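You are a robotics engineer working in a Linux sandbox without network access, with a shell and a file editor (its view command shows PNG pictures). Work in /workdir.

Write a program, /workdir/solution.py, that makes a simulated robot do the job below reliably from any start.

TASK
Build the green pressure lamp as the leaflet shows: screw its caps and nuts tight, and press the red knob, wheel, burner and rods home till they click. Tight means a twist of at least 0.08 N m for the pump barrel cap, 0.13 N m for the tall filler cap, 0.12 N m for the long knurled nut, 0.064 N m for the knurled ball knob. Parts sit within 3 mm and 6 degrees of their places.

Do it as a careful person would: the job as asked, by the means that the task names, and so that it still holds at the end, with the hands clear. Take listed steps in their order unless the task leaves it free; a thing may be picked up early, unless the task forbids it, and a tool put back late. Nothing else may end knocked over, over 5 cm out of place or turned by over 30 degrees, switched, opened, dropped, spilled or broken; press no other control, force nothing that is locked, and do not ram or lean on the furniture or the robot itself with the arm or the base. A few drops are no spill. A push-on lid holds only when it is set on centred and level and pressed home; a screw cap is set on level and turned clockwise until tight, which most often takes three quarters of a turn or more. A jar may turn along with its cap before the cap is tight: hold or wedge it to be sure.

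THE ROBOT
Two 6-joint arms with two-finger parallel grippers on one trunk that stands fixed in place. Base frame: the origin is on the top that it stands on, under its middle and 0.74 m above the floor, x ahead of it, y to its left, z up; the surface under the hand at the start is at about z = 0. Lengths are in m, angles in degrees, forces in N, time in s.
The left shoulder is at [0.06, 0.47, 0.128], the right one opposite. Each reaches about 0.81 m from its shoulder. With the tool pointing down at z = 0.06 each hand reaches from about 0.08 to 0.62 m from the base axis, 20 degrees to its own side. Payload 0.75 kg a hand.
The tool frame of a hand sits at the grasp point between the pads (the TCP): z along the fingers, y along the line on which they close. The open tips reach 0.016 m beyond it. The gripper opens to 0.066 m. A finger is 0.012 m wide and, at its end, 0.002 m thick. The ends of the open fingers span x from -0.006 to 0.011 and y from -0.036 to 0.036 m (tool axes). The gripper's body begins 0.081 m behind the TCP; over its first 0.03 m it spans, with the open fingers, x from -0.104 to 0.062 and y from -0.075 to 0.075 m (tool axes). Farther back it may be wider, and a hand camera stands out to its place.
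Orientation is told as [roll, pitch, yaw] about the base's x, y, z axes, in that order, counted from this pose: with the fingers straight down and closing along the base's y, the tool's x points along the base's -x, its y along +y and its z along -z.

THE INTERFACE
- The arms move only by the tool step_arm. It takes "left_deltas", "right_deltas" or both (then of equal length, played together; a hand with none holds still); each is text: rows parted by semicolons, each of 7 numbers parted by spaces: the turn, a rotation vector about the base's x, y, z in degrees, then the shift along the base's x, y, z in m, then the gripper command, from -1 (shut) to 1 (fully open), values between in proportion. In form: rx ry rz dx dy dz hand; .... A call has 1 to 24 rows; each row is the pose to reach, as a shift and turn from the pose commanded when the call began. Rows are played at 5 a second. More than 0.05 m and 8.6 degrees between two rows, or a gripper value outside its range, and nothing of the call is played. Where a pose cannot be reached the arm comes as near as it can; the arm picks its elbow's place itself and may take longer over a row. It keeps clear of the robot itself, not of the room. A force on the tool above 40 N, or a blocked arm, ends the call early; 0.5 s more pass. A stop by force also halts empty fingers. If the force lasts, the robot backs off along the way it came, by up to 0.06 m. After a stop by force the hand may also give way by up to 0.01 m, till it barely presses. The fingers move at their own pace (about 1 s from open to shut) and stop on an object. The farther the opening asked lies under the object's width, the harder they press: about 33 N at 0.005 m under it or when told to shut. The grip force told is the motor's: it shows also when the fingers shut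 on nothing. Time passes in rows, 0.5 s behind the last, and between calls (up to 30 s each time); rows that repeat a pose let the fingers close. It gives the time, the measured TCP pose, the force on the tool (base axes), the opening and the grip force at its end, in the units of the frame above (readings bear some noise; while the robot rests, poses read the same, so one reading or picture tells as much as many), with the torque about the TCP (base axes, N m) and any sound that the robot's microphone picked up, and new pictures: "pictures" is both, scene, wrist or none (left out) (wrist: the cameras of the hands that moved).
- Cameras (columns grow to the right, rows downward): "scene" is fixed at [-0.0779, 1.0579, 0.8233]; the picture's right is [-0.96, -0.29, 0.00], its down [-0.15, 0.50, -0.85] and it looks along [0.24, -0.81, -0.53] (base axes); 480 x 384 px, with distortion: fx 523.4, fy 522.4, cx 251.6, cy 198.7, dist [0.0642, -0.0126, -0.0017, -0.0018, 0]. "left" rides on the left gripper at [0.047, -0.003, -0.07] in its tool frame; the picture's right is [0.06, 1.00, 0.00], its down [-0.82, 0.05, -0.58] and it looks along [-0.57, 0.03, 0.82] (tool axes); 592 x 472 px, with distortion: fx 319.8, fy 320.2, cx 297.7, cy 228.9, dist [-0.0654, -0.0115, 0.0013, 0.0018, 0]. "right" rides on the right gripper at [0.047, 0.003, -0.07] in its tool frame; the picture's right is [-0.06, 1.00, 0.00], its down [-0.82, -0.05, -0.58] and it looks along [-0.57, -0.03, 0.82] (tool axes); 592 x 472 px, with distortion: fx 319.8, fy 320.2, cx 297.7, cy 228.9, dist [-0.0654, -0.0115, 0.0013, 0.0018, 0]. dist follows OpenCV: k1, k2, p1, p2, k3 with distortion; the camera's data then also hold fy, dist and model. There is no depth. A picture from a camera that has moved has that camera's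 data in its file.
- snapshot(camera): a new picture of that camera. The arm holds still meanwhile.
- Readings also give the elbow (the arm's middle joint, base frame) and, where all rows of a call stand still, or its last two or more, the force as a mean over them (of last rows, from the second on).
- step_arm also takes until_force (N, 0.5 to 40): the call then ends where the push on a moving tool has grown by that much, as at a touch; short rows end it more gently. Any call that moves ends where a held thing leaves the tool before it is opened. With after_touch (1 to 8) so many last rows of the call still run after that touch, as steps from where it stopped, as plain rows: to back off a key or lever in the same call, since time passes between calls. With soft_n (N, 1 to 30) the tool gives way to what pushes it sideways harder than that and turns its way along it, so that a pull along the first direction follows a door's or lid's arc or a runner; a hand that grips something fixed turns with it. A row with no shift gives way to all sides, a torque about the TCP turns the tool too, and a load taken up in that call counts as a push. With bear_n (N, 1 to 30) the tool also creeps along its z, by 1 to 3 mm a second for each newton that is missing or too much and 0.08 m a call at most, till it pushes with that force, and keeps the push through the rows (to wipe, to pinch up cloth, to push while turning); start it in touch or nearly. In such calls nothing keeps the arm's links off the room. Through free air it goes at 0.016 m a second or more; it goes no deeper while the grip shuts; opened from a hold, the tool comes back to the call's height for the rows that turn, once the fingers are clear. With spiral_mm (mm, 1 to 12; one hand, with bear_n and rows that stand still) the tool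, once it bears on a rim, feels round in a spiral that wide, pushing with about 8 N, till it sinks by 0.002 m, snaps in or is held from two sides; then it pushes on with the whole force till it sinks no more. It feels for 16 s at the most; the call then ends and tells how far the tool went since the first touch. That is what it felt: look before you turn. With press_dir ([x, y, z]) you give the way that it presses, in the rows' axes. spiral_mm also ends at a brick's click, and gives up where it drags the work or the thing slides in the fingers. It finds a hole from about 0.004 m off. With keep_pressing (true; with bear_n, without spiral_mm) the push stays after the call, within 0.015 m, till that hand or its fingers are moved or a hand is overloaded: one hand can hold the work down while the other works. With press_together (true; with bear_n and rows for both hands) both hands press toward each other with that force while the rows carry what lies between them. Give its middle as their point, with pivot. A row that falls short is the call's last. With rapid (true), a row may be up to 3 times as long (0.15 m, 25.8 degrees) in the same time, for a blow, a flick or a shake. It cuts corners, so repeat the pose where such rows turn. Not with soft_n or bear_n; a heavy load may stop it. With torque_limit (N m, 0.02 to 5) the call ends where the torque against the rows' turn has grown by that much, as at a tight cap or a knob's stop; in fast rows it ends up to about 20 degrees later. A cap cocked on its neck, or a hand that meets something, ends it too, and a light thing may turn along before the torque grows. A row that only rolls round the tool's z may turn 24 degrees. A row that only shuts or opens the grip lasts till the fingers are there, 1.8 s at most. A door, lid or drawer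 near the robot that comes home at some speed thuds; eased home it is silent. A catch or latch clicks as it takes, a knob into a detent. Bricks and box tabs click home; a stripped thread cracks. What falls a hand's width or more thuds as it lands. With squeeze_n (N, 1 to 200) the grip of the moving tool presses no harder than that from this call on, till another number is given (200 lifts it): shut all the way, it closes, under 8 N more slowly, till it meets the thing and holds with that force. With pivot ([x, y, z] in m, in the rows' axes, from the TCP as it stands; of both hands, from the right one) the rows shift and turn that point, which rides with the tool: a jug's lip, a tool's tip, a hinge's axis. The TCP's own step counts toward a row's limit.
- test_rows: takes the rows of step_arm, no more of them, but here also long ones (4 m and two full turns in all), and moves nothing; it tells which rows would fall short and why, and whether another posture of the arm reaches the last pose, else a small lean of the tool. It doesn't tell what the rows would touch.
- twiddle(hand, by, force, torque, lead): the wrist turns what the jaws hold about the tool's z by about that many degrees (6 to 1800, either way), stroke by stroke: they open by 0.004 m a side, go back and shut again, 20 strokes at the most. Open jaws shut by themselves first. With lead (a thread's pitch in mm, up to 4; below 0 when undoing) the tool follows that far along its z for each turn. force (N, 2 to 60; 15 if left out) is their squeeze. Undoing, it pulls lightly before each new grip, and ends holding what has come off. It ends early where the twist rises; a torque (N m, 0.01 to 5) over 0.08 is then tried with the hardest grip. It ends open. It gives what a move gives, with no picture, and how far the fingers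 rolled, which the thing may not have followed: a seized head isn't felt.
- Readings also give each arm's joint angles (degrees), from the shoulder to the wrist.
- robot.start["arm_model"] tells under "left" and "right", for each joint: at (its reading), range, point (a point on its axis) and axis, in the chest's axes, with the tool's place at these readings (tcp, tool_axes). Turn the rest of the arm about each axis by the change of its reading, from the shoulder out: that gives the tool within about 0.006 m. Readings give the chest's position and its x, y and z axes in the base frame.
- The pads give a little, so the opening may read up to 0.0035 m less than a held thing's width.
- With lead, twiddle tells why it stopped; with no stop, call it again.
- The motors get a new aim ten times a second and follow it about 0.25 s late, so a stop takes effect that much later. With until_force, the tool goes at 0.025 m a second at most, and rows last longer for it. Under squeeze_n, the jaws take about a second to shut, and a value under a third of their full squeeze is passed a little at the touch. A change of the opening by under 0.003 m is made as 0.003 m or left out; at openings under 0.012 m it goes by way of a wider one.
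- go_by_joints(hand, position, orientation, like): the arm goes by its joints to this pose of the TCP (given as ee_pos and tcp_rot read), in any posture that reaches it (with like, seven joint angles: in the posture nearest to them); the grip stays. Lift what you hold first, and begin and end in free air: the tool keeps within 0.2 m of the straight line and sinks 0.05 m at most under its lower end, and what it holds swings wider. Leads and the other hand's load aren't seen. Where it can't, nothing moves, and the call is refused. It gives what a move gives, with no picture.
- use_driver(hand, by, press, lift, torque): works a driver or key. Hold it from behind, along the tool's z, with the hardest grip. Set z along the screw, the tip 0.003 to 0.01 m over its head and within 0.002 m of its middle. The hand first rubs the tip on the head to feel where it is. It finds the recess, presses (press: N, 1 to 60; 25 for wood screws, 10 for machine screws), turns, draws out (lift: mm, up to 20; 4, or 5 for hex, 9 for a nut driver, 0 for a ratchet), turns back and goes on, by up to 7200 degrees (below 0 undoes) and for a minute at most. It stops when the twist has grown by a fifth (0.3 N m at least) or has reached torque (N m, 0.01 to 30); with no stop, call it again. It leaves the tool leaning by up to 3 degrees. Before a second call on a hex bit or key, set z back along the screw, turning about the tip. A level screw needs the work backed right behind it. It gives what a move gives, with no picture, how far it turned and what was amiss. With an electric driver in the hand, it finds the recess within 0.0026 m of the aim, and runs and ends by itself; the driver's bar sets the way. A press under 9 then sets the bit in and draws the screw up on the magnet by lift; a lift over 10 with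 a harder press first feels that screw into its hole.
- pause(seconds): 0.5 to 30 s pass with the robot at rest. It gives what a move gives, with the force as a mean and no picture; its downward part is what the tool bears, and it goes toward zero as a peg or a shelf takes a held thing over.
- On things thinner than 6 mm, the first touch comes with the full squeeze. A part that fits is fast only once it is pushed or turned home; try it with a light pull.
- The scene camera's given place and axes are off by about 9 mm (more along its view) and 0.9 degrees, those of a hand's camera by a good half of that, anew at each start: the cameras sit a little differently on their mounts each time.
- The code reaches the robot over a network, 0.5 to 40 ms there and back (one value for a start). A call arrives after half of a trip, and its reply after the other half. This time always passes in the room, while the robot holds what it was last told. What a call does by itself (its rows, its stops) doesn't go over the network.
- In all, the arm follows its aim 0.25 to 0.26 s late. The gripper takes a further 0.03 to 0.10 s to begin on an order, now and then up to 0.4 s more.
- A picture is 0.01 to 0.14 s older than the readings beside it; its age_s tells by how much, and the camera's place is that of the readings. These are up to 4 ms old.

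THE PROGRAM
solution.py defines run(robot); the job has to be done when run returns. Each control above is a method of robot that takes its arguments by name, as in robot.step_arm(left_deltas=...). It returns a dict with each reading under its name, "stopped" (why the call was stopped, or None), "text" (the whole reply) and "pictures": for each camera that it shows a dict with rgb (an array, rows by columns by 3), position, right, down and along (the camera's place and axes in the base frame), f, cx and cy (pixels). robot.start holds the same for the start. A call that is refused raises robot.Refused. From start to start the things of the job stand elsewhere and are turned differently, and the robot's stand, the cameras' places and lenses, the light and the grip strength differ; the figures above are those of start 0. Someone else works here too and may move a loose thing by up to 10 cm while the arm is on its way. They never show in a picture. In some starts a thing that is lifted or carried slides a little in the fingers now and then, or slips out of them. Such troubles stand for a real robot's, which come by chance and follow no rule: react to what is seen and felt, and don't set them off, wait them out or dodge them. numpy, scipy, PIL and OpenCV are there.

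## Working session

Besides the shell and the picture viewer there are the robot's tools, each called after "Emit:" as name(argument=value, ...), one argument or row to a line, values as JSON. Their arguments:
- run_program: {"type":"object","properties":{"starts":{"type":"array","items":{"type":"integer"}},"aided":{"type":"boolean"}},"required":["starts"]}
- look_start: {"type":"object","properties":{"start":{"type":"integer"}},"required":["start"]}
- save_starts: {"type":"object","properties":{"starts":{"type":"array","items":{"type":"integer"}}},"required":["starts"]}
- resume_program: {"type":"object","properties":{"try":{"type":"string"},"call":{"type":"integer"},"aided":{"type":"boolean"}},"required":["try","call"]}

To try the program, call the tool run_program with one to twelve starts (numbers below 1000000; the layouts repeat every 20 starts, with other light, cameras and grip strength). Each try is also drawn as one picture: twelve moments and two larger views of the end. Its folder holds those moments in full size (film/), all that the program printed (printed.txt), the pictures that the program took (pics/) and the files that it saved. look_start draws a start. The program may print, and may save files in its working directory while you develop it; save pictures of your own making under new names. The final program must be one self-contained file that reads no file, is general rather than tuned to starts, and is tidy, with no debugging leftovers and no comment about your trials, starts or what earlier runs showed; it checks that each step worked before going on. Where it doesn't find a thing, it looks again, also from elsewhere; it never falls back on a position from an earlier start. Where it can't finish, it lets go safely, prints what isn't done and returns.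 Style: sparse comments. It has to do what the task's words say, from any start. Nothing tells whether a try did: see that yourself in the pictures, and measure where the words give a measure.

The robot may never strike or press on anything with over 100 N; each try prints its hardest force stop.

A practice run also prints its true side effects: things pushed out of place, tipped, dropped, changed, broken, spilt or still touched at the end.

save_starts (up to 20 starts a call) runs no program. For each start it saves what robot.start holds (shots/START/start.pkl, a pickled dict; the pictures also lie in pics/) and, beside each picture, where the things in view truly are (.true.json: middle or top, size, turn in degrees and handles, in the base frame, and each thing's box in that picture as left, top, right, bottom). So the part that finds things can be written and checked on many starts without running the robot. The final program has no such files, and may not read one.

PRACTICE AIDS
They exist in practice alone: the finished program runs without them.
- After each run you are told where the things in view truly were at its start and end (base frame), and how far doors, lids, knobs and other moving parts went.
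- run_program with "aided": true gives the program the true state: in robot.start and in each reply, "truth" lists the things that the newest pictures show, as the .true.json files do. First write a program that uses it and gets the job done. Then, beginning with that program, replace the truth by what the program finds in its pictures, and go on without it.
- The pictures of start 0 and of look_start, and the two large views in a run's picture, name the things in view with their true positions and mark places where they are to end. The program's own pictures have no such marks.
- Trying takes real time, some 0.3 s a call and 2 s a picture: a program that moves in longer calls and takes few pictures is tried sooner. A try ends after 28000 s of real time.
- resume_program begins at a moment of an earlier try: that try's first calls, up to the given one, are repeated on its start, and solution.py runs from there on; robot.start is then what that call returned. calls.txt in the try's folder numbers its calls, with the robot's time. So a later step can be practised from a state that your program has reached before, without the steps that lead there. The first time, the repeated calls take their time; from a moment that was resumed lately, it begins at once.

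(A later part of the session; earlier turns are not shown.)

View /tmp/ends.png

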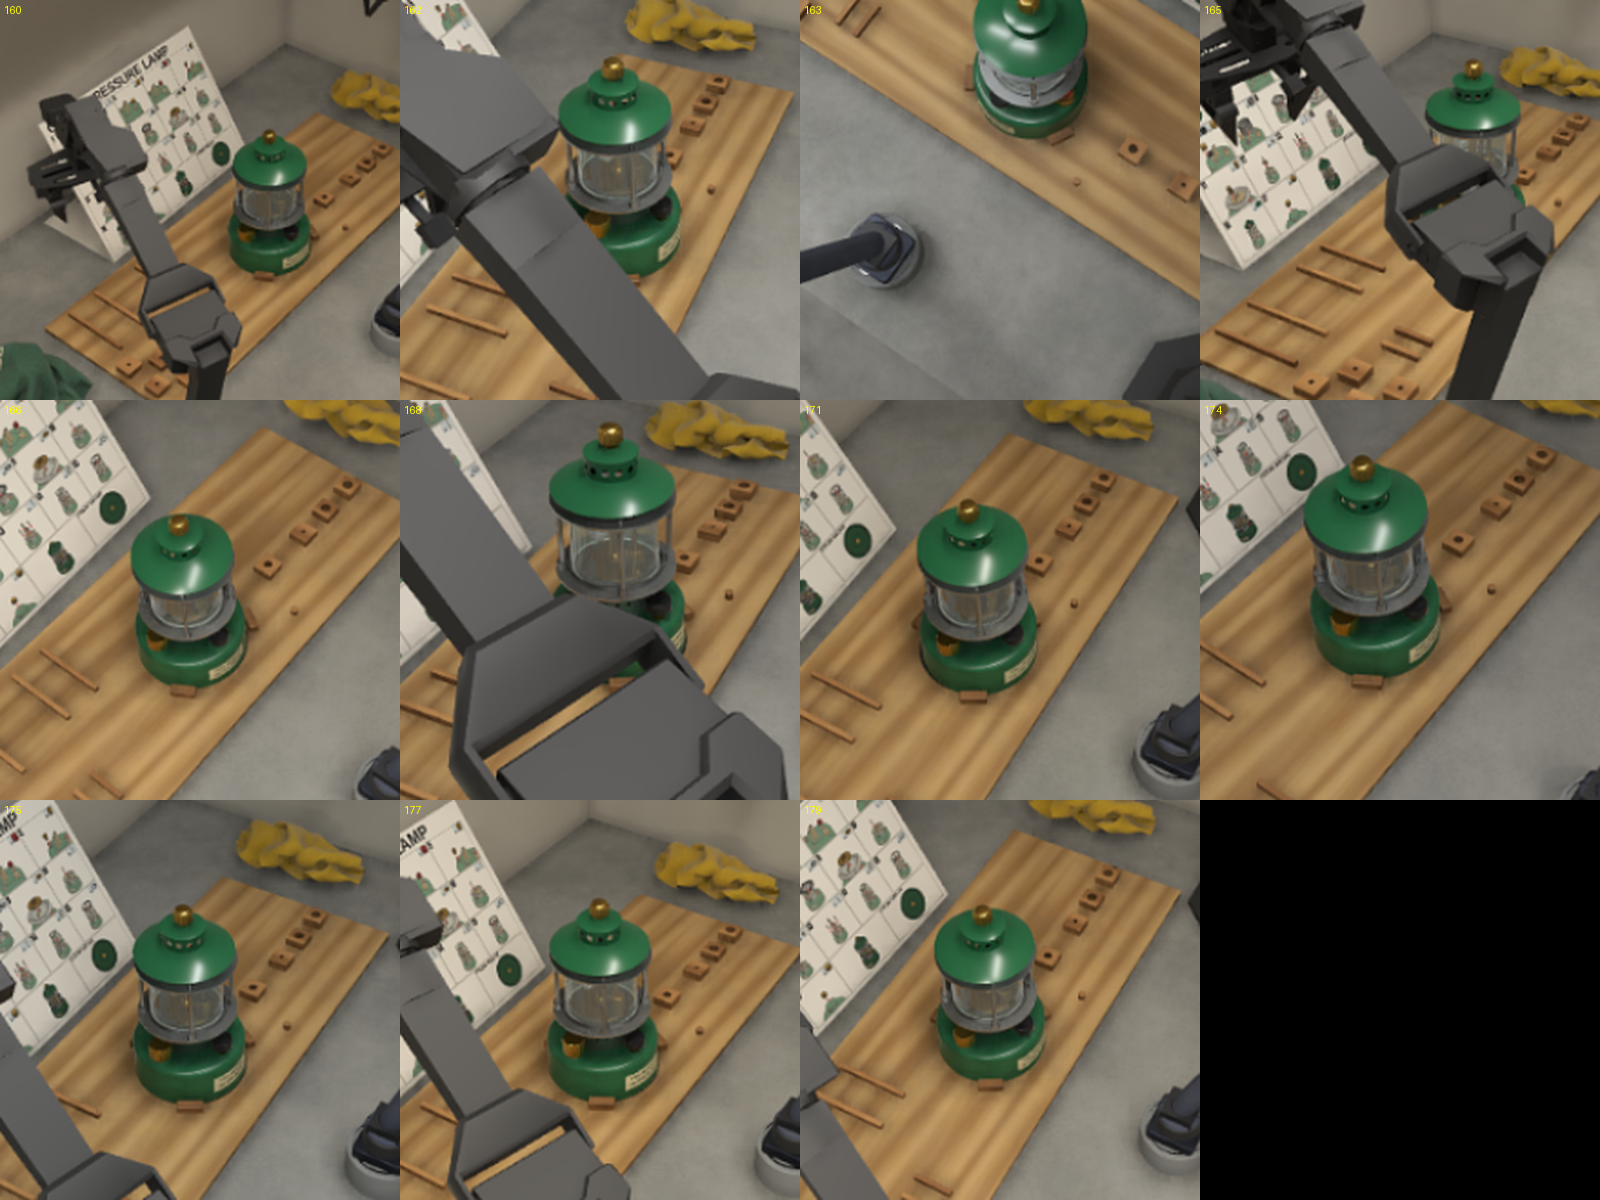

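```bash
cd /workdir/dev; wc -l p*.py; cat p9_grasp.py
```

```text
   102 p0_head.py
   117 p1_shapes.py
    99 p2_models.py
   185 p3_view.py
   229 p4_arm.py
   211 p5_world.py
   207 p6_find.py
   256 p7_plan.py
   150 p8_survey.py
   308 p9_grasp.py
   392 pa_hands.py
   102 pb_job.py
  2358 total


# ---------------------------------------------------------------- the leaflet (millimetres and degrees)

class Place:
    """A pose on a host, in its frame or in that of a datum. A part gets there from above, through gates: at each,
    a height on its own axis (the mouth) meets a point of another thing.
    A turn by period makes no difference (0: no turn does)."""

    def __init__(self, host, local, gates, period=0, datum=None):
        self.host, self.local, self.period, self.datum = host, local, period, datum or host
        self.gates = [(mouth * MM, guide, np.array(point) * MM) for mouth, guide, point in gates]

    def pose(self, world, part=None):
        """The place in the board's frame, turned as nearly as may be like the part."""
        T = world.things[self.datum].T @ self.local
        if part is None:
            return T
        R = T[:3, :3].T @ swing(part.T[:3, 2], T[:3, 2]) @ part.T[:3, :3]
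        yaw = np.arctan2(R[1, 0], R[0, 0]) / DEG
        return T @ spot(0, 0, 0, self.period * round(yaw / self.period) if self.period else yaw)

    def heights(self, world):
        """How far above the place the part meets each gate."""
        level = self.pose(world)[2, 3]
        return [apply(world.things[guide].T, point)[2] - mouth - level for mouth, guide, point in self.gates]

    def lift(self, world):
        return max(self.heights(world)) + 18 * MM


class Grip:
    """The fingers close on width, radius away from the part's axis, and reach down to the height low; or else they
    close on its two ends. Open, they have to pass the width span; they let go with some ease."""

    def __init__(self, width, low, radius=0.0, span=0.0, ease=6.0, endwise=False):
        self.width, self.low, self.radius, self.endwise = width * MM, low * MM, radius * MM, endwise
        self.wide, self.loose = (max(width, span) + 8) * MM, (max(width, span) + ease) * MM

    def holds(self, arm):
        return max(0.93 * self.width - 3.7 * MM, 0.8 * MM) < arm.opening < self.width + 3 * MM


class Step:
    """One part: where on the tank it is set down, and how much deeper it then goes: screwed to a twist,
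    pressed with the fingers on a ledge, or by its own weight. Till then it may stand askew by lean.
    A part with both twist and ledge is screwed to a push fit, which may come loose."""

    def __init__(self, name, at, gates, grip, period=0, deeper=0.0, twist=0.0, ledge=None, lean=2, on=None):
        self.name, self.place, self.grip = name, Place('tank', spot(*at), gates, period, on), grip
        self.deeper, self.twist, self.ledge, self.lean = deeper * MM, twist, ledge, lean * DEG
        self.falls = bool(deeper and not twist and not ledge)

    def offset(self, world):
        """How far the part is from its final place: sideways, upward and in angle."""
        part = world.things[self.name]
        d = gap(part.T, self.place.pose(world, part))
        return norm(d[:2]), d[2] + self.deeper, norm(d[3:])

    def makeshift(self, length):
        """The same step with another grip: a wall by its very rim, a short part by its two ends."""
        twin, grip = copy.copy(self), self.grip
        if grip.radius:
            twin.grip = Grip(grip.width / MM, length / MM - 3.3, grip.radius / MM, ease=3.8)
        elif length < 40 * MM:
            twin.grip = Grip(length / MM, length / MM / 2, endwise=True)
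        return twin

    def rests(self, world):
        """Whether the part is set down in its place."""
        aside, height, angle = self.offset(world)
        highest = 4.5 * MM if self.falls else 2.5 * MM + self.deeper
        return aside < 3.5 * MM and -3 * MM < height < highest and angle < self.lean + 5 * DEG

    def settle(self, world, height):
        """Keeps what is thought of the part within the play of its place, up to a height above its final one."""
        part, play = world.things[self.name], np.repeat([1.2 * MM, self.lean if height else 2 * DEG], 3)
        seat = inv(part.parent.T) @ shifted(self.place.pose(world, part), -self.deeper * Z)
        part.local, part.firm = nudge(seat, gap(part.local, seat).clip(-play, play + np.r_[height * Z, 0 * Z])), True


PUMP, FILLER, VALVE, FEED, MIDDLE = (0, -58), (0, 58), (-58, 0), (-27, 0), (0, 0)
PISTON, JET, STEM = ('plunger', (0, 0, 64.6)), ('generator', (0, 0, 82)), ('burner', (0, 0, 156.7))
SHAFT = Grip(5.9, 66, span=10.4)
STEPS = [
    Step('plunger', (*PUMP, 28.2), [(0, 'tank', (*PUMP, 76))], Grip(5.9, 52)),
    Step('pump cap', (*PUMP, 72.7), [(0, *PISTON), (11, *PISTON), (0, 'tank', (*PUMP, 76))], Grip(27, 3.5),
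         deeper=4.9, twist=0.08),
    Step('knob', (*PUMP, 87.6), [(0, *PISTON)], Grip(19.6, 3.5), deeper=1.5, ledge=Grip(0, 18.5)),
    Step('strainer', (*FILLER, 67), [(0, 'tank', (*FILLER, 79.7))], Grip(20.9, 14.5)),
    Step('wheel', (*VALVE, 78), [(0, 'tank', (*VALVE, 84))], Grip(28.3, 3.5), deeper=1.8, ledge=Grip(0, 16.8)),
    Step('filler cap', (*FILLER, 74), [(0, 'strainer', (0, 0, 20.1)), (0, 'tank', (*FILLER, 79.7))], Grip(29, 8),
         deeper=4.8, twist=0.13),
    Step('collar', (*MIDDLE, 64), [(0, 'tank', (*MIDDLE, 126)), (0, 'tank', (*MIDDLE, 92))], Grip(1.9, 32, 39.1)),
    Step('plate', (*MIDDLE, 110.2), [(0, 'tank', (*MIDDLE, 126))], Grip(2.3, 3.8, 51.8), period=360),
    Step('baffle', (*MIDDLE, 113), [(0, 'tank', (*MIDDLE, 126))], Grip(25.7, 3.8), period=360),
    Step('generator', (*FEED, 116.2), [(0, 'tank', (*FEED, 126))], Grip(5.7, 52)),
    Step('nut', (*FEED, 120), [(0, *JET), (26, *JET), (0, 'tank', (*FEED, 129))], Grip(20.6, 15),
         deeper=4.8, twist=0.12),
    Step('burner', (*MIDDLE, 115.3), [(0, 'tank', (*MIDDLE, 123.1))], Grip(5.9, 103), period=360,
         deeper=1.7, ledge=Grip(5.9, 100)),
    *[Step(f'rod {k + 1}', (*at, 4), [(0, 'plate', (*at, 12.8))], SHAFT, deeper=1.5, ledge=SHAFT, lean=8, on='plate')
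      for k, at in enumerate(BOSSES)],
    Step('globe', (*MIDDLE, 2.6), [(0, *STEM), (0, 'plate', (0, 0, 105)), (0, 'plate', (0, 0, 8.5))],
         Grip(2.6, 84, 47.8), on='plate'),
    Step('ring', (*MIDDLE, 99), [(0, *STEM), (0, 'globe', (0, 0, 99))], Grip(2.1, 4, 51.8, ease=3.8),
         period=90, deeper=11.7, on='plate'),
    Step('hood', (*MIDDLE, 205.5), [(0, *STEM), (46, *STEM)], Grip(58, 37)),
    Step('ball', (*MIDDLE, 265.6), [(0, *STEM)], Grip(25, 9), deeper=6.1, twist=0.064, ledge=Grip(25, 9)),
]
ROD_RACKS = [spot(*at, 12) for at in (*ROD_RACK, (-10, -255))]
RACKS = {'plunger': [HOMES['plunger']], 'burner': [HOMES['burner']], 'generator': [HOMES['generator']],
         **{f'rod {k + 1}': ROD_RACKS for k in range(4)}}
ANCHORS = np.array([(-70, -240, 0), (-70, 160, 0), (-180, -110, 0)]) * MM


def stations(world, part, lying):
    """Free places where a part can be put down, to be taken afresh."""
    others = [t for t in world.things.values() if t is not part]
    if part.name in RACKS and not lying:
        places = [Place('board', T, [(0, 'board', (*T[:2, 3] / MM, 26))]) for T in RACKS[part.name]]
        if part.name.startswith('rod'):
            places += [step.place for step in STEPS if step.grip is SHAFT and step.name != part.name]
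        return [place for place in places if all(norm(t.T[:3, 3] - place.pose(world)[:3, 3]) > 12 * MM for t in others)]
    turns = [rot(Z * yaw * DEG) @ rot(Y * 90 * DEG) for yaw in range(0, 360, 45)] if lying else [np.eye(3)]
    cloud = (part.cloud - part.middle) @ turns[0].T
    clutter = cKDTree(np.vstack([apply(t.T, t.cloud)[:, :2] for t in others]))
    places = []
    for anchor in ANCHORS:
        spots = anchor + square(60, 10)
        room = clutter.query(spots[:, :2])[0] - norm(cloud[:, :2], axis=1).max()
        k = np.argmax(np.minimum(room, 30 * MM) - 0.15 * norm(spots - anchor, axis=1))
        for R in turns if room[k] > 8 * MM else ():
            T = frame(spots[k] + (floor(spots[k]) - cloud[:, 2].min()) * Z - R @ part.middle, R)
            places.append(Place('board', T, [(0, 'board', T[:3, 3] / MM + 6 * Z)]))
    return places


# ---------------------------------------------------------------- choosing grasps

LEANS, TURNS = np.arange(-170, 181, 10) * DEG, np.arange(24) * 15 * DEG
TILTS, ROLLS = np.arange(0, 41, 4) * DEG, np.arange(48) * 7.5 * DEG
PAD, AXLE = np.array([2.5, 0, 9.8]) * MM, np.array([0.5, 0, 9.8]) * MM
DEPTH, TIP = 5.5 * MM, 5.1 * MM


def grasps(grip):
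    """The tool's poses in the part's frame, by lean, wall and turn."""
    if grip.endwise:
        R = (spins(Z, TURNS) @ spins(X, np.array([[-90], [90]]) * DEG))[None]
        return frames(grip.low * Z - R @ PAD, R)
    lean, wall, turn = np.meshgrid(LEANS, (-1, 1) if grip.radius else (0,), TURNS, indexing='ij')
    R = spins(Z, turn) @ spins(Y, np.pi - lean)
    height = grip.low + np.maximum(DEPTH * np.cos(lean) + TIP * np.abs(np.sin(lean)), 3 * MM)
    return frames(height[..., None] * Z + wall[..., None] * grip.radius * R[..., 1] - R @ PAD, R)


def rolls(arm, grip, part):
    """The tool's poses in a cap's frame, by tilt toward the shoulder and by turn about the tool's own axis."""
    toward = apply(inv(part.T), arm.base[:3, 3])
    R = spins(unit(np.cross(Z, toward)), TILTS[:, None]) @ spins(Z, ROLLS + np.arctan2(*toward[1::-1])) @ rot(Y * np.pi)
    return frames((grip.low + DEPTH) * Z - R @ AXLE, R)


def rate(room, T, rise, opening):
    """The cost of each tool pose, reached from rise above it; infinite where it cannot be had. Also gives the postures."""
    shape, T = T.shape[:-2], T.reshape(-1, 4, 4)
    Q = np.array([room.arm.solve(frames(T[:, :3, 3] + h * Z, T[:, :3, :3])) for h in levels(rise)])
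    cost = strain(Q).max(0) + (np.arccos(-T[:, 2, 2].clip(-1, 1)) / (45 * DEG)) ** 2 + 3 * T[:, 2, 1] ** 2
    cost[(T[:, 2, 2] > -0.15) | (np.abs(T[:, 2, 1]) > 0.6) | ~(np.ptp(Q, axis=0).max(1) < 70 * DEG)] = np.inf
    tightest = np.full(len(T), 1.0)
    for postures in Q:
        k = np.flatnonzero(np.isfinite(cost) & (tightest > 1.2 * MM))
        tightest[k] = np.minimum(tightest[k], room.margins(postures[k], opening))
    cost += np.where(tightest > 1.2 * MM, 4 * np.exp(-np.abs(tightest) / (3 * MM)), np.inf)
    cost += RANDOM.random(len(cost)) * min(room.arm.world.setbacks, 3)
    return cost.reshape(shape), Q[0].reshape(*shape, 6)


def levels(rise):
    return np.linspace(0, rise, 3 + int(rise / 0.06))


def column(arm, T, rise):
    """The postures on the way up from a tool pose."""
    return list(arm.solve(np.array([shifted(T, h * Z) for h in levels(rise)])))


def headroom(grip, part):
    """How far the hand has to rise to be clear of the part."""
    return max(0.035, apply(part.T, part.cloud)[:, 2].max() - apply(part.T, Z * grip.low)[2] + 0.018)


def reaches(arm, grip, part, G):
    """The costs and postures of the grasps G of a part where it is."""
    return rate(Room(arm, [arm.other], [part, arm.world.board]), part.T @ G, headroom(grip, part), grip.wide)


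def sweeps(cost, Q):
    """For each grasp of a cap: the cost of the best clockwise stroke that begins with it, and its angle."""
    worst, best, angle = cost, np.full(cost.shape, np.inf), np.zeros(cost.shape)
    for n, swept in enumerate(ROLLS[1:25], 1):
        smooth = np.abs(np.roll(Q, n, -2) - np.roll(Q, n - 1, -2)).max(-1) < 40 * DEG
        worst = np.maximum(worst, np.where(smooth, np.roll(cost, n, -1), np.inf))
        better = worst + np.pi / swept < best
        best, angle = np.where(better, worst + np.pi / swept, best), np.where(better, swept, angle)
    return best, angle


class Plan:
    """The one of the grasps G that serves best both to take a part and to put it at a place."""

    def __init__(self, arm, grip, part, place, G, picks):
        world = arm.world
        self.arm, self.place, self.lift, target = arm, place, place.lift(world), place.pose(world)
        T = target @ G
        T[~np.isfinite(picks).any(-1)] = np.nan
        room = Room(arm, [arm.other, part], [part.at(target)] * (part is not arm.held) + [world.board])
        puts, Q = rate(room, T, self.lift, grip.loose)
        link = np.where((np.subtract.outer(np.arange(24), np.arange(24)) * 15) % (place.period or 15), np.inf, 0)
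        total = picks[..., None] + puts[..., None, :] + link
        lean, wall, first, second = np.unravel_index(total.argmin(), total.shape)
        self.cost, self.grasp = total.min(), G[lean, wall, first]
        self.target = T[lean, wall, second] @ inv(self.grasp)
        self.text = '%s to %s %s cost %.1f = %.1f + %.1f lean %.0f turn %.0f>%.0f %s' % (arm.side, place.host, pose(place.local), self.cost, picks[lean, wall, first], puts[lean, wall, second], LEANS[lean] / DEG, first * 15, second * 15, (Q[lean, wall, second] / DEG).round())  #D


def plans(world, grip, part, places):
    """The feasible ways to get the part to one of the places, the cheapest first."""
    found = []
    for arm in world.arms if places else ():
        if part is arm.held:
            G = frames(np.zeros(3), spins(Z, TURNS))[None, None] @ inv(part.local)
            picks = np.where(TURNS, np.inf, 0)[None, None]
        elif part is not arm.other.held:
            G = grasps(grip)
            picks = reaches(arm, grip, part, G)[0]
        if part is not arm.other.held and np.isfinite(picks).any():
            found += [Plan(arm, grip, part, place, G, picks) for place in places]
    return sorted((plan for plan in found if np.isfinite(plan.cost)), key=lambda plan: plan.cost)


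def choose(world, step, direct=True):
    """The plan that takes the part to its place or, where no good grasp serves for that, to a station on the way."""
    part = world.things[step.name]
    found = plans(world, step.grip, part, [step.place] * direct)[:1]
    for lying, good in ((False, 3.5 if step.grip is SHAFT else 7), (True, 12))[:2 - (part.name == 'burner')]:
        if any(plan.cost < good for plan in found):
            break
        for plan in plans(world, step.grip, part, stations(world, part, lying)):
            if any(other.cost < max(good, np.hypot(plan.cost, 3)) for other in found):
                break
            world.things[step.name] = ghost = part.at(plan.target)
            onward = plans(world, step.grip, ghost, [step.place])
            world.things[step.name] = part
            plan.cost = norm([plan.cost, 2, onward[0].cost if onward else 50])
            found.append(plan)
    if not found:
        raise Trouble(f'no grasp serves for the {step.name}')
    say('  plan', step.name, min(found, key=lambda plan: plan.cost).text, 'total %.1f' % min(plan.cost for plan in found))  #D
    return min(found, key=lambda plan: plan.cost)


def watch(arm, part, poses, grasp, opening, postures):
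    """Brings the idle arm to where it best sees the part, held at the poses, and the lamp beside it.
    It keeps clear of the other arm's postures."""
    worker, others, stages = arm.other, [t for t in arm.world.things.values() if t is not part], []
    lamp = np.vstack([apply(t.T, t.outline) for t in arm.world.stack(arm.world.things['tank']) if t is not part])[::7]

    def view_at(eye, q):
        view = copy.copy(eye.view)
        view.T = eye.posed(q)[0] @ eye.mount
        return view

    def insight(view, ghost, hiding):
        edges = Edges(view, [ghost], [ghost, *others, *hiding], 6.0)
        J = np.c_[edges.push, np.cross(edges.P - ghost.T[:3, 3], edges.push)]
        return J.T @ J * 15 / (len(J) + 40)

    def doubt(q):
        view, fingers = view_at(arm, q), arm.bulk(q, OPEN)[:2]
        deviations = [np.diag(np.linalg.inv(known + insight(view, ghost, hand + fingers))) ** 0.5
                      for ghost, hand, known in stages]
        rays = lamp[view.within(view.project(lamp))] - view.T[:3, 3]
        seen = cast([stages[0][0], *stages[0][1], *fingers], view.T[:3, 3], unit(rays))[0] > norm(rays, axis=1)
        return (np.average(deviations, 0, weights) @ np.r_[np.array([1, 1, 0.4]) / MM, np.array([0.4, 0.4, 0]) / DEG]
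                + 2 * np.exp(-seen.sum() / 25))

    for T in poses:
        ghost, q = part.at(T), worker.solve(T @ grasp)
        hand = worker.bulk(q, opening)
        stages.append((ghost, hand, np.linalg.inv(spread(2, 4)) + 0.1 * insight(view_at(worker, q), ghost, hand[:2])))
    weights = (3, 1)[:len(poses)]
    target = np.average([apply(T, 0.7 * part.middle) for T in poses], 0, weights)
    swept = [part.at(worker.posed(q)[0] @ inv(grasp)) for q in postures if np.isfinite(q).all()]
    room, tried = Room(arm, close=swept, postures=postures), []
    for distances in ((0.14, 0.18, 0.24, 0.33), (0.4, 0.48)):
        Q, _, far, roll = sights(arm, target, np.array(distances) + part.sizes.max() / 2, (14, 26, 38, 52))
        cost = 0.1 * np.abs(roll) + 0.3 * strain(Q) + 0.1 * norm((Q - arm.q) * STRAIN, axis=1)
        order = np.argsort(cost + 3 * far + RANDOM.random(len(Q)))[:900]
        for k in np.array_split(order, len(order) // 30 + 1):
            if len(tried) < 50:
                tried += [(cost[i] + doubt(Q[i]), i) for i in k[room.margins(Q[k], OPEN) > WIDE + 8 * MM]]
        if tried:
            say('  watch', len(tried), 'best %.2f' % min(tried)[0], 'own %.2f' % cost[min(tried)[1]], 'far %.2f' % far[min(tried)[1]], 'slope %.0f' % (np.arcsin(-_[min(tried)[1], 2]) / DEG))  #D
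            return travel(arm, Q[min(tried)[1]], OPEN)
    say('  watch PARKED')  #D
    park(arm)
```

```bash
cd /workdir/runs/022_start178; ls pics/*.png | sed 's/.*\///' | sort -n | awk -F_ '$1>=780' | tr '\n' ' '; echo; cat printed.txt | head -30; cat /workdir/dev/pa_hands.py
```

```text
781_left.png 783_left.png 796_right.png 797_left.png 800_right.png 801_left.png 805_right.png 806_left.png 810_right.png 811_left.png 820_right.png 821_left.png 825_right.png 826_left.png 831_left.png 833_left.png 844_right.png 845_left.png 848_right.png 849_left.png 853_right.png 854_left.png 858_right.png 859_left.png 869_right.png 870_left.png 874_right.png 875_left.png 882_right.png 884_right.png 894_left.png 895_right.png 898_left.png 899_right.png 903_left.png 904_right.png 908_left.png 909_right.png 921_left.png 922_right.png 926_left.png 927_right.png 931_right.png 936_right.png 942_right.png 944_right.png 955_left.png 956_right.png 963_right.png 966_right.png 970_right.png 973_right.png 977_left.png 981_right.png 987_right.png 989_right.png 1000_left.png 1004_right.png 1007_right.png 1011_right.png 1014_left.png 1020_right.png 1022_right.png 1034_right.png 1038_right.png 1041_left.png 1047_right.png 1049_right.png 1059_left.png 1062_right.png 1066_right.png 1070_right.png 1073_left.png 1079_right.png 1081_right.png 1092_right.png 1096_right.png 1099_left.png 1106_right.png 1108_right.png 1117_left.png 1120_right.png 1123_right.png 1127_right.png 1130_left.png 1137_right.png 1139_right.png 1150_right.png 1154_right.png 1157_left.png 1163_right.png 1165_right.png 1175_left.png 1178_right.png 1182_right.png 1186_right.png 1189_left.png 1195_right.png 1197_right.png 1208_right.png 1212_right.png 1215_left.png 1221_right.png 1224_right.png 1234_left.png 1237_right.png 
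nut: the right arm was stopped on its way
nut: the fingers do not get round the nut
nut: the fingers do not get round the nut
nut: the fingers do not get round the nut
nut: the fingers do not get round the nut
nut: the fingers do not get round the nut
nut: the fingers do not get round the nut
nut: the fingers do not get round the nut
nut: the fingers do not get round the nut
nut: the fingers do not get round the nut
Not done: nut, burner, rod 1, rod 2, rod 3, rod 4, globe, ring, hood, ball


# ---------------------------------------------------------------- handling

GIVE = 1 / np.array([60, 265, 300, 15, 45, 15])


def slippage(arm, shift, turn):
    """How a held part may have slid and swung between the pads."""
    L = lever(PAD - arm.held.local[:3, 3])
    return L @ spread(shift * np.array([1, 0.1, 1]), turn * np.array([0.7, 1, 0.35])) @ L.T


def observe(arm, part, near, far, shove=0):
    """Looks at a part with both cameras; the tank may have been shoved by some millimetres."""
    world, tank = arm.world, arm.world.things['tank']
    views = [world.snap(arm.other), world.snap(arm)]
    if shove:
        world.jostle(shove)
        track(views, tank, spread(0, 0), spread([7, 7, 0], [0, 0, 6]))
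    if shove > 1:
        spin(views, tank, 36)
        world.jostle(1.5)
        world.fit(views, world.stack(tank), 0.3)
    for view in views:
        view.placed = world.register(view)
    if part is arm.held:
        world.fit(views[:1], arm.fingers, 0.45, spread(0.2, 0.2))
    found = track(views, part, near, far)
    if found and part is arm.held and len(part.shapes) > 1 and spin(views, part, 12):
        axis = np.r_[0, 0, 0, part.local[:3, 2]] * DEG
        track(views, part, near + np.outer(axis, axis), far)
    say('   observe', part.name, found, pose(part.T), 'local', pose(part.local))  #D
    return found


def check_load(arm, grip, scale=0.3, swings=()):
    """Finds how the part lies in the fingers; it may have swung by some of the angles."""
    world, part = arm.world, arm.held
    if not grip.holds(arm):
        raise Trouble(f'the {part.name} has slipped out')
    if observe(arm, part, slippage(arm, scale, 1.5 * scale), slippage(arm, 5, 10)) or not len(swings):
        return
    views, known = [arm.other.view, arm.view], [t for t in world.things.values() if t is not part]
    ghosts = [part.at(arm.T @ frame(PAD, rot(Y * angle)) @ shifted(part.local, -PAD)) for angle in swings]
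    shares = [share * count / (count + 10) for share, count in (polish(g, views, known, spread(3, 5)) for g in ghosts)]
    say('   swings', np.array(shares))  #D
    if max(shares) > enough(part):
        part.local = inv(arm.T) @ ghosts[np.argmax(shares)].T
        track(views, part, slippage(arm, 1.5, 3) + spread(0.5, 1), slippage(arm, 5, 10))


def approach(arm, grip, part, grasp, seated=False):
    """Brings the open fingers round the part."""
    travel(arm, arm.solve(shifted(part.T @ grasp, headroom(grip, part) * Z)), min(grip.wide, OPEN))
    view, far = look(arm), spread([6, 6, 0.5], np.array([2, 2, 8]) + 5 * np.abs(part.T[:3, 2]))
    if not seated and not track([view], part, spread([0.7, 0.7, 0.2], 0.7), far):
        arm.world.lose(part)
        raise Trouble(f'the {part.name} is not where it was')
    line(arm, shifted(part.T @ grasp, 15 * MM * Z))
    track([look(arm)], part, spread(0.2, 0.2), spread([1, 1, 0.3], 0.5) if seated else spread([2, 2, 0.3], 1))
    steer(arm, shifted(part.T @ grasp, 10 * MM * Z), PAD, 2, 3 * MM)
    goal = shifted(part.T @ grasp, -1.2 * MM * Z)
    if lower(arm, goal, PAD) > 3.5 * MM:
        raise Trouble(f'the fingers do not get round the {part.name}')
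    if arm.force[2] < 7:
        steer(arm, goal, PAD, 2)
    say('   at grasp', pose(inv(part.T @ grasp) @ arm.T))  #D


def close(arm, grip, part, squeeze=HARD):
    arm.grip(0, squeeze_n=squeeze)
    say('   gripped', 'opening %.1f' % (arm.opening / MM), arm.force)  #D
    if grip.width and not grip.holds(arm):
        raise Trouble(f'the {part.name} is not between the fingers')


def unthread(world, step):
    """How far the part has to rise to be clear of the lamp."""
    d = world.things[step.name].T[:3, 3] - step.place.pose(world)[:3, 3]
    return max(step.place.lift(world) - d[2], 0) * (norm(d[:2]) < 15 * MM)


def take(arm, step, part, grasp):
    """Grips the part and lifts it."""
    approach(arm, step.grip, part, grasp)
    close(arm, step.grip, part)
    local, rise = inv(arm.T) @ part.T, max(headroom(step.grip, part), unthread(arm.world, step))
    arm.held, part.firm = part, False
    part.local = shifted(local, -Y * apply(local, apply(grasp, PAD))[1])
    arm.world.put(part.name, part.local, slippage(arm, 1, 2) + spread(0.3, 0.7), arm)
    line(arm, shifted(arm.T, rise * Z), 8 * MM)


def bear(arm, force):
    """Makes the hand push down with about that force."""
    middle, play = arm.lag(arm.q)
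    arm.slack = -np.sign(force * arm.J[2]) * [0, 1, 1, 0, 0, 0]
    arm.send([chain(arm.q + middle + arm.idle + arm.slack * play - force * GIVE * arm.J[2])[0]])


def relax(arm):
    bear(arm, 0)


def push(arm, most):
    """Pushes down, ever harder, until there is a click."""
    start = apply(arm.T, PAD)
    for force in range(6, most + 1, 3):
        if arm.world.clicked() or norm(arm.force) > 35 or norm((apply(arm.T, PAD) - start) * [1, 1, 0.4]) > 5.5 * MM:
            break
        bear(arm, force)
        say('     press', force, (apply(arm.T, PAD) - start) / MM, arm.force, (angles(arm.command) - arm.q) / DEG, arm.world.sounds)  #D


def release(arm, grip, host):
    part = arm.held
    relax(arm)
    T = part.T
    arm.grip(grip.loose)
    arm.held = None
    arm.world.put(part.name, inv(host.T) @ T, spread(1, 2), host)


def bring(arm, grip, place, falls):
    """Takes the held part through its gates and down to its place."""
    world, part = arm.world, arm.held

    def over(height):
        R = place.pose(world, part)[:3, :3]
        return frame(apply(world.things[guide].T, point) + (height - mouth) * Z, R) @ inv(part.local)

    def tip():
        return apply(part.local, mouth * Z)

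    for k, (mouth, guide, point) in enumerate(place.gates):
        for height in (9 * MM, 4.5 * MM):
            if above(arm, over(height), tip()) > -1.5 * MM or not k:
                if k:
                    lower(arm, over(height), tip())
                else:
                    line(arm, over(np.clip(above(arm, over(0), tip()), height, height + 3 * MM)), 8 * MM)
                steer(arm, over(height), tip(), 2, 2 * MM)
                check_load(arm, grip)
        room, last = place.heights(world)[k], k == len(place.gates) - 1
        depth, beyond = (room, -0.5 * MM if falls else 6 * MM) if last else (3 * MM, 0)
        for attempt in range(6):
            aside = heading(2.4 * attempt) * 0.45 * MM * max(attempt - 1, 0) ** 0.7
            steer(arm, shifted(over(2 * MM), aside), tip())
            say('   gate', k, pose(part.T), 'off', (apply(arm.T, tip()) - apply(over(0), tip())) / MM)  #D
            short = lower(arm, shifted(over(-depth - beyond), aside), tip()) - beyond
            say('   down', pose(part.T), 'short %.1f' % (short / MM), arm.force)  #D
            if short < min(0.5 * depth, 3 * MM) + 3 * MM * falls:
                if depth > 8 * MM:
                    check_load(arm, grip, 1)
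                if depth <= 8 * MM or above(arm, over(0), tip()) < -0.3 * depth:
                    break
            relax(arm)
            world.jostle(1)
            line(arm, shifted(arm.T, (5 * MM - above(arm, over(0), tip())) * Z), 6 * MM)
            check_load(arm, grip, 1)
            if len(world.things[guide].shapes) > 1 and spin([arm.other.view, arm.view], world.things[guide], 8):
                world.jostle(2)
                check_load(arm, grip)
        else:
            raise Trouble(f'the {part.name} does not go on')
    world.jostle(0.7)


def move(world, step, plan):
    """Takes the part, unless it is in hand already, and puts it at the plan's place."""
    arm, grip, part, swings = plan.arm, step.grip, world.things[step.name], np.arange(-60, 61, 10) * DEG

    def post_watcher():
        gates = plan.place.heights(world)
        stages = [shifted(plan.target, h * Z) for h in (gates[-1] + 6 * MM, gates[0] * (len(gates) > 1))]
        postures = column(arm, plan.target @ plan.grasp, plan.lift) + column(arm, part.T @ plan.grasp, headroom(grip, part))
        watch(arm.other, part, stages, plan.grasp, grip.width, postures)

    post_watcher()
    if arm.held is None:
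        take(arm, step, part, plan.grasp)
        check_load(arm, grip, 1, swings)
    for _ in range(3):
        slid = gap(inv(part.local), plan.grasp)
        if norm(slid[:3]) > 5 * MM or norm(slid[3:]) > 8 * DEG:
            plan = choose(world, step)
            post_watcher()
        before = part.local
        travel(arm, arm.solve(shifted(plan.target, plan.lift * Z) @ inv(part.local)))
        check_load(arm, grip, 1, swings)
        if norm(gap(inv(part.local), inv(before))[:3]) < 4 * MM:
            break
    falls = step.falls and plan.place is step.place
    bring(arm, grip, plan.place, falls)
    if step.ledge is grip and plan.place is step.place and step.rests(world):
        push(arm, 21)
    release(arm, grip, world.things[plan.place.host])
    sunk = plan.place.pose(world)[2, 3] - part.T[2, 3]
    part.local = shifted(part.local, (sunk - step.deeper if falls else max(sunk, 0)) * Z)
    withdraw(arm)
    part.firm = observe(arm, part, spread(0.3, 0.5), spread([4, 4, 2 + 5 * falls], 4))


# ---------------------------------------------------------------- pressing and screwing

STIFF, FIRM, SPARE, PRY = 0.07, 0.1, 0.085, 0.06
PITCH = 1.15 * MM


def get_hold(world, step, turning):
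    """Brings the arm that suits best round a part that rests in its place. Gives it, its grasp and its stroke."""
    part, grip, choices = world.things[step.name], step.grip if turning else step.ledge, []
    for arm in world.arms:
        G = rolls(arm, grip, part) if turning else grasps(grip)
        cost, Q = reaches(arm, grip, part, G)
        cost, angle = sweeps(cost + 130 * G[..., 2, 1] ** 2 + TILTS[:, None] / (20 * DEG), Q) if turning else (
            cost + np.abs(LEANS)[:, None, None] / (15 * DEG), np.zeros(cost.shape))
        k = np.unravel_index(cost.argmin(), cost.shape)
        say('  hold', arm.side, 'cost %.1f lean %.0f turn %.0f angle %.0f' % (cost[k], (TILTS if turning else LEANS)[k[0]] / DEG, k[-1] * (7.5 if turning else 15), angle[k] / DEG), Q[k] / DEG)  #D
        choices.append((cost[k], arm, G[k], angle[k]))
    cost, arm, grasp, angle = min(choices, key=lambda choice: choice[0])
    if not np.isfinite(cost):
        raise Trouble(f'neither arm can get at the {part.name}')
    postures = [arm.solve(part.T @ grasp @ frame(R=rot(Z * a))) for a in np.linspace(0, angle, 7)]
    watch(arm.other, part, [part.T], grasp, grip.width, postures + column(arm, part.T @ grasp, headroom(grip, part)))
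    approach(arm, grip, part, grasp, True)
    return arm, grasp, angle


def press(world, step):
    """Presses a part home."""
    part, grip = world.things[step.name], step.ledge
    arm, grasp, _ = get_hold(world, step, False)
    close(arm, grip, part)
    if step.offset(world)[2] > 2.5 * DEG and not step.twist:
        part.local = inv(part.parent.T) @ step.place.pose(world, part)
        steer(arm, part.T @ grasp, PAD, 3, 3 * MM)
    lower(arm, shifted(part.T @ grasp, -8 * MM * Z), PAD)
    push(arm, 48)
    relax(arm)
    arm.grip(grip.loose)
    withdraw(arm)
    step.settle(world, step.deeper * (step.twist > 0 or not world.clicked()))
    observe(arm, part, spread([0.3, 0.3, 1], 1), spread(1, 2), 1.5)
    if not world.clicked():
        raise Trouble(f'the {part.name} does not click')


class Stroke:
    """One turn of a cap, made with the last joint alone."""

    def __init__(self, arm):
        self.arm, self.start, self.angle, self.hub = arm, arm.q[5], 0.0, apply(arm.T, AXLE)

    def cranks(self):
        """Whether the hand is being pushed aside, as by a cap that it holds off centre."""
        return norm((apply(self.arm.T, AXLE) - self.hub)[:2]) > 5 * MM

    def twist(self):
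        """The torque that the hand turns with, beyond its joint's friction."""
        return -self.arm.moment @ self.arm.reading[:3, 2] - 0.05

    def to(self, angle, pace=8 * DEG, **options):
        """Turns clockwise to an angle from the start; returns whether the hand was let through."""
        arm = self.arm
        turns = np.linspace(0, angle - self.angle, 2 + int(abs(angle - self.angle) / pace))
        free = arm.send([arm.command @ frame(R=rot(Z * a)) for a in turns[1:]], **options)
        self.angle = angle if free else arm.q[5] - self.start
        say('     turn', free, '%.1f %.1f' % (self.angle / DEG, (arm.q[5] - self.start) / DEG), apply(arm.T, AXLE) / MM, arm.force, 'twist %.2f lag %.2f op %.1f' % (self.twist(), (angles(arm.command) - arm.q)[5] / DEG, arm.opening / MM), truly())  #D
        return free

    def tighten(self, angle, twist, stiff, pace=4 * DEG, weight=0):
        """Turns fast while the cap runs freely. Once it is stiff, the hand bears down to keep the tank from turning
        along, and turns in small steps until the cap takes well over the twist or the fingers slide on it.
        Returns the most that it took."""
        last, most, slow, strained = 0.0, 0.0, 5 * stiff, 0
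        while self.angle < angle + (5 if slow else -1) * DEG and strained < 8 and most < twist + SPARE:
            if slow and weight:
                bear(self.arm, weight)
                self.angle, weight = self.arm.q[5] - self.start, 0
            if slow:
                self.to(self.angle + 1.5 * DEG)
            elif not self.to(min(self.angle + min(16 * pace, 90 * DEG), angle), pace, torque_limit=0.11):
                slow = 6
            if self.cranks():
                break
            last, most = self.twist(), max(most, (last + self.twist()) / 2)
            slow = max(slow - 1, 4 * (last > STIFF))
            strained += most > max(twist, FIRM)
        return most


def turn_firmly(arm, step, angle, low, stiff):
    """One stroke with the hardest grip. Gives the stroke and the twist that the part bore."""
    if arm.force[2] < 7:
        arm.idle = arm.surplus()
    relax(arm)
    close(arm, step.grip, arm.world.things[step.name])
    stroke = Stroke(arm)
    borne = stroke.tighten(angle, step.twist, stiff, (4 if low else 14) * DEG, 65 * step.twist)
    relax(arm)
    return stroke, borne


def turn_gently(arm, step, angle, low):
    """One stroke with a light grip, for a leaning hand pries at the part toward the stroke's ends.
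    Once the part is low, its twist is tried halfway, where the fingers are level, with the hardest grip;
    some of what is felt then is still prying."""
    part = arm.world.things[step.name]
    close(arm, step.grip, part, 6)
    stroke, borne = Stroke(arm), 0.0
    if low:
        stroke.to(angle / 2 - 5 * DEG, 5 * DEG)
        close(arm, step.grip, part)
        borne = stroke.tighten(stroke.angle + 5 * DEG, step.twist + PRY, True) - PRY
    if borne < STIFF:
        stroke.to(angle, 5 * DEG, torque_limit=0.08, squeeze_n=6)
    return stroke, borne


def stalls(record):
    """Whether the last gentle strokes all but failed to bring the part down; the fewer, the more twist they need."""
    heights, twists, turns = np.array(record[::-1]).T
    return any(len(twists) >= n and twists[:n].mean() > least
               and heights[n - 1] - heights[0] < 0.35 * PITCH * turns[:n - 1].sum()
               for n, least in ((4, 0.13), (6, 0.09), (10, 0.05)))


def poise(arm, goal):
    """Brings the hand back to the goal if it has strayed, and else leaves it at rest."""
    for allowed in np.linspace(1.3, 3, 8) * MM:
        if norm((apply(arm.T, AXLE) - apply(goal, AXLE)) * [1, 1, 0.8]) < allowed or not creep(arm, goal, AXLE):
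            break
    say('     poised', (apply(arm.T, AXLE) - apply(goal, AXLE)) / MM)  #D


def open_wide(arm, grip, Q):
    """Opens as far as leaves most room at the postures: a finger that rubs on a cap drags the tank about."""
    room, openings, Q = Room(arm), grip.loose + np.arange(4) * 4 * MM, np.clip(Q, LIMITS[0] + DEG, LIMITS[1] - DEG)
    arm.grip(max(openings, key=lambda opening: room.margins(Q, opening).min() + opening / 10))
    say('   widened %.1f' % (arm.opening / MM), np.array([room.margins(Q, opening).min() / MM for opening in openings]))  #D


def screw(world, step):
    """Turns the part clockwise, stroke by stroke, until it is down and bears its twist."""
    part, tank = world.things[step.name], world.things['tank']
    arm, grasp, angle = get_hold(world, step, True)
    borne, held, record = 0.0, 0, []

    def follow(shove):
        seen = observe(arm, part, spread([0.2, 0.2, 0.6], [0.3, 0.3, 0]), spread([1, 1, 2], [1, 1, 0]), shove)
        step.settle(world, step.deeper)
        return seen

    for turns in np.arange(0, 12, angle / (2 * np.pi)):
        height, posture = step.offset(world)[1], arm.q
        if step.ledge:
            poise(arm, shifted(part.T @ grasp, 1 * MM * Z))
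            stroke, borne = turn_gently(arm, step, angle, height < 0.8 * MM or turns > 6.5)
            arm.grip(step.grip.loose)
        else:
            stroke, borne = turn_firmly(arm, step, angle, height < 1.4 * MM, borne > STIFF)
            open_wide(arm, step.grip, [*np.linspace(arm.q, np.r_[arm.q[:5], stroke.start], 9), posture])
        world.fixed.add(step.name)
        turned = stroke.angle / (2 * np.pi)
        part.local = shifted(part.local, -PITCH * turned * Z * (step.offset(world)[1] > 0))
        seen = follow(1 if step.ledge else 1 + (borne > STIFF or stroke.cranks()))
        record.append((step.offset(world)[1], borne, turned))
        held = (held + (borne > max(step.twist, FIRM))) * (borne > STIFF)
        tight = stalls(record) if step.ledge else held == 3 or borne > step.twist + SPARE
        say('   stroke', tight, 'borne %.2f' % borne, pose(part.local), 'tank', pose(tank.T), truly())  #D
        if tight or world.popped() or not seen:
            break
        aside = (apply(part.T @ grasp, AXLE) - apply(arm.T, AXLE)) * [1, 1, 0]
        if norm(aside) > 2.5 * MM:
            say('   astray', aside / MM)  #D
            steer(arm, shifted(arm.T, aside), AXLE, 3)
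        stroke.to(0, 22 * DEG)
        if norm(aside) > 2.5 * MM:
            follow(1)
        if not step.ledge:
            # The tank creeps along with the cap; gripping a little to one side draws it back.
            back = np.cross(part.T[:3, 3] - tank.T[:3, 3], Z) * np.clip(rotvec(tank.T[:3, :3])[2] / 4, -DEG, DEG)
            steer(arm, shifted(part.T @ grasp, back - 1 * MM * Z), AXLE, 3)
    open_wide(arm, step.grip, [arm.q])
    withdraw(arm)
    observe(arm, part, spread(0.5, 0.5), spread([1, 1, 2], 1), 1.5)
    if world.popped():
        raise Trouble(f'what the {part.name} is screwed to has come loose')
    if not tight or step.offset(world)[1] > 2 * MM:
        raise Trouble(f'the {part.name} is not tight')
```

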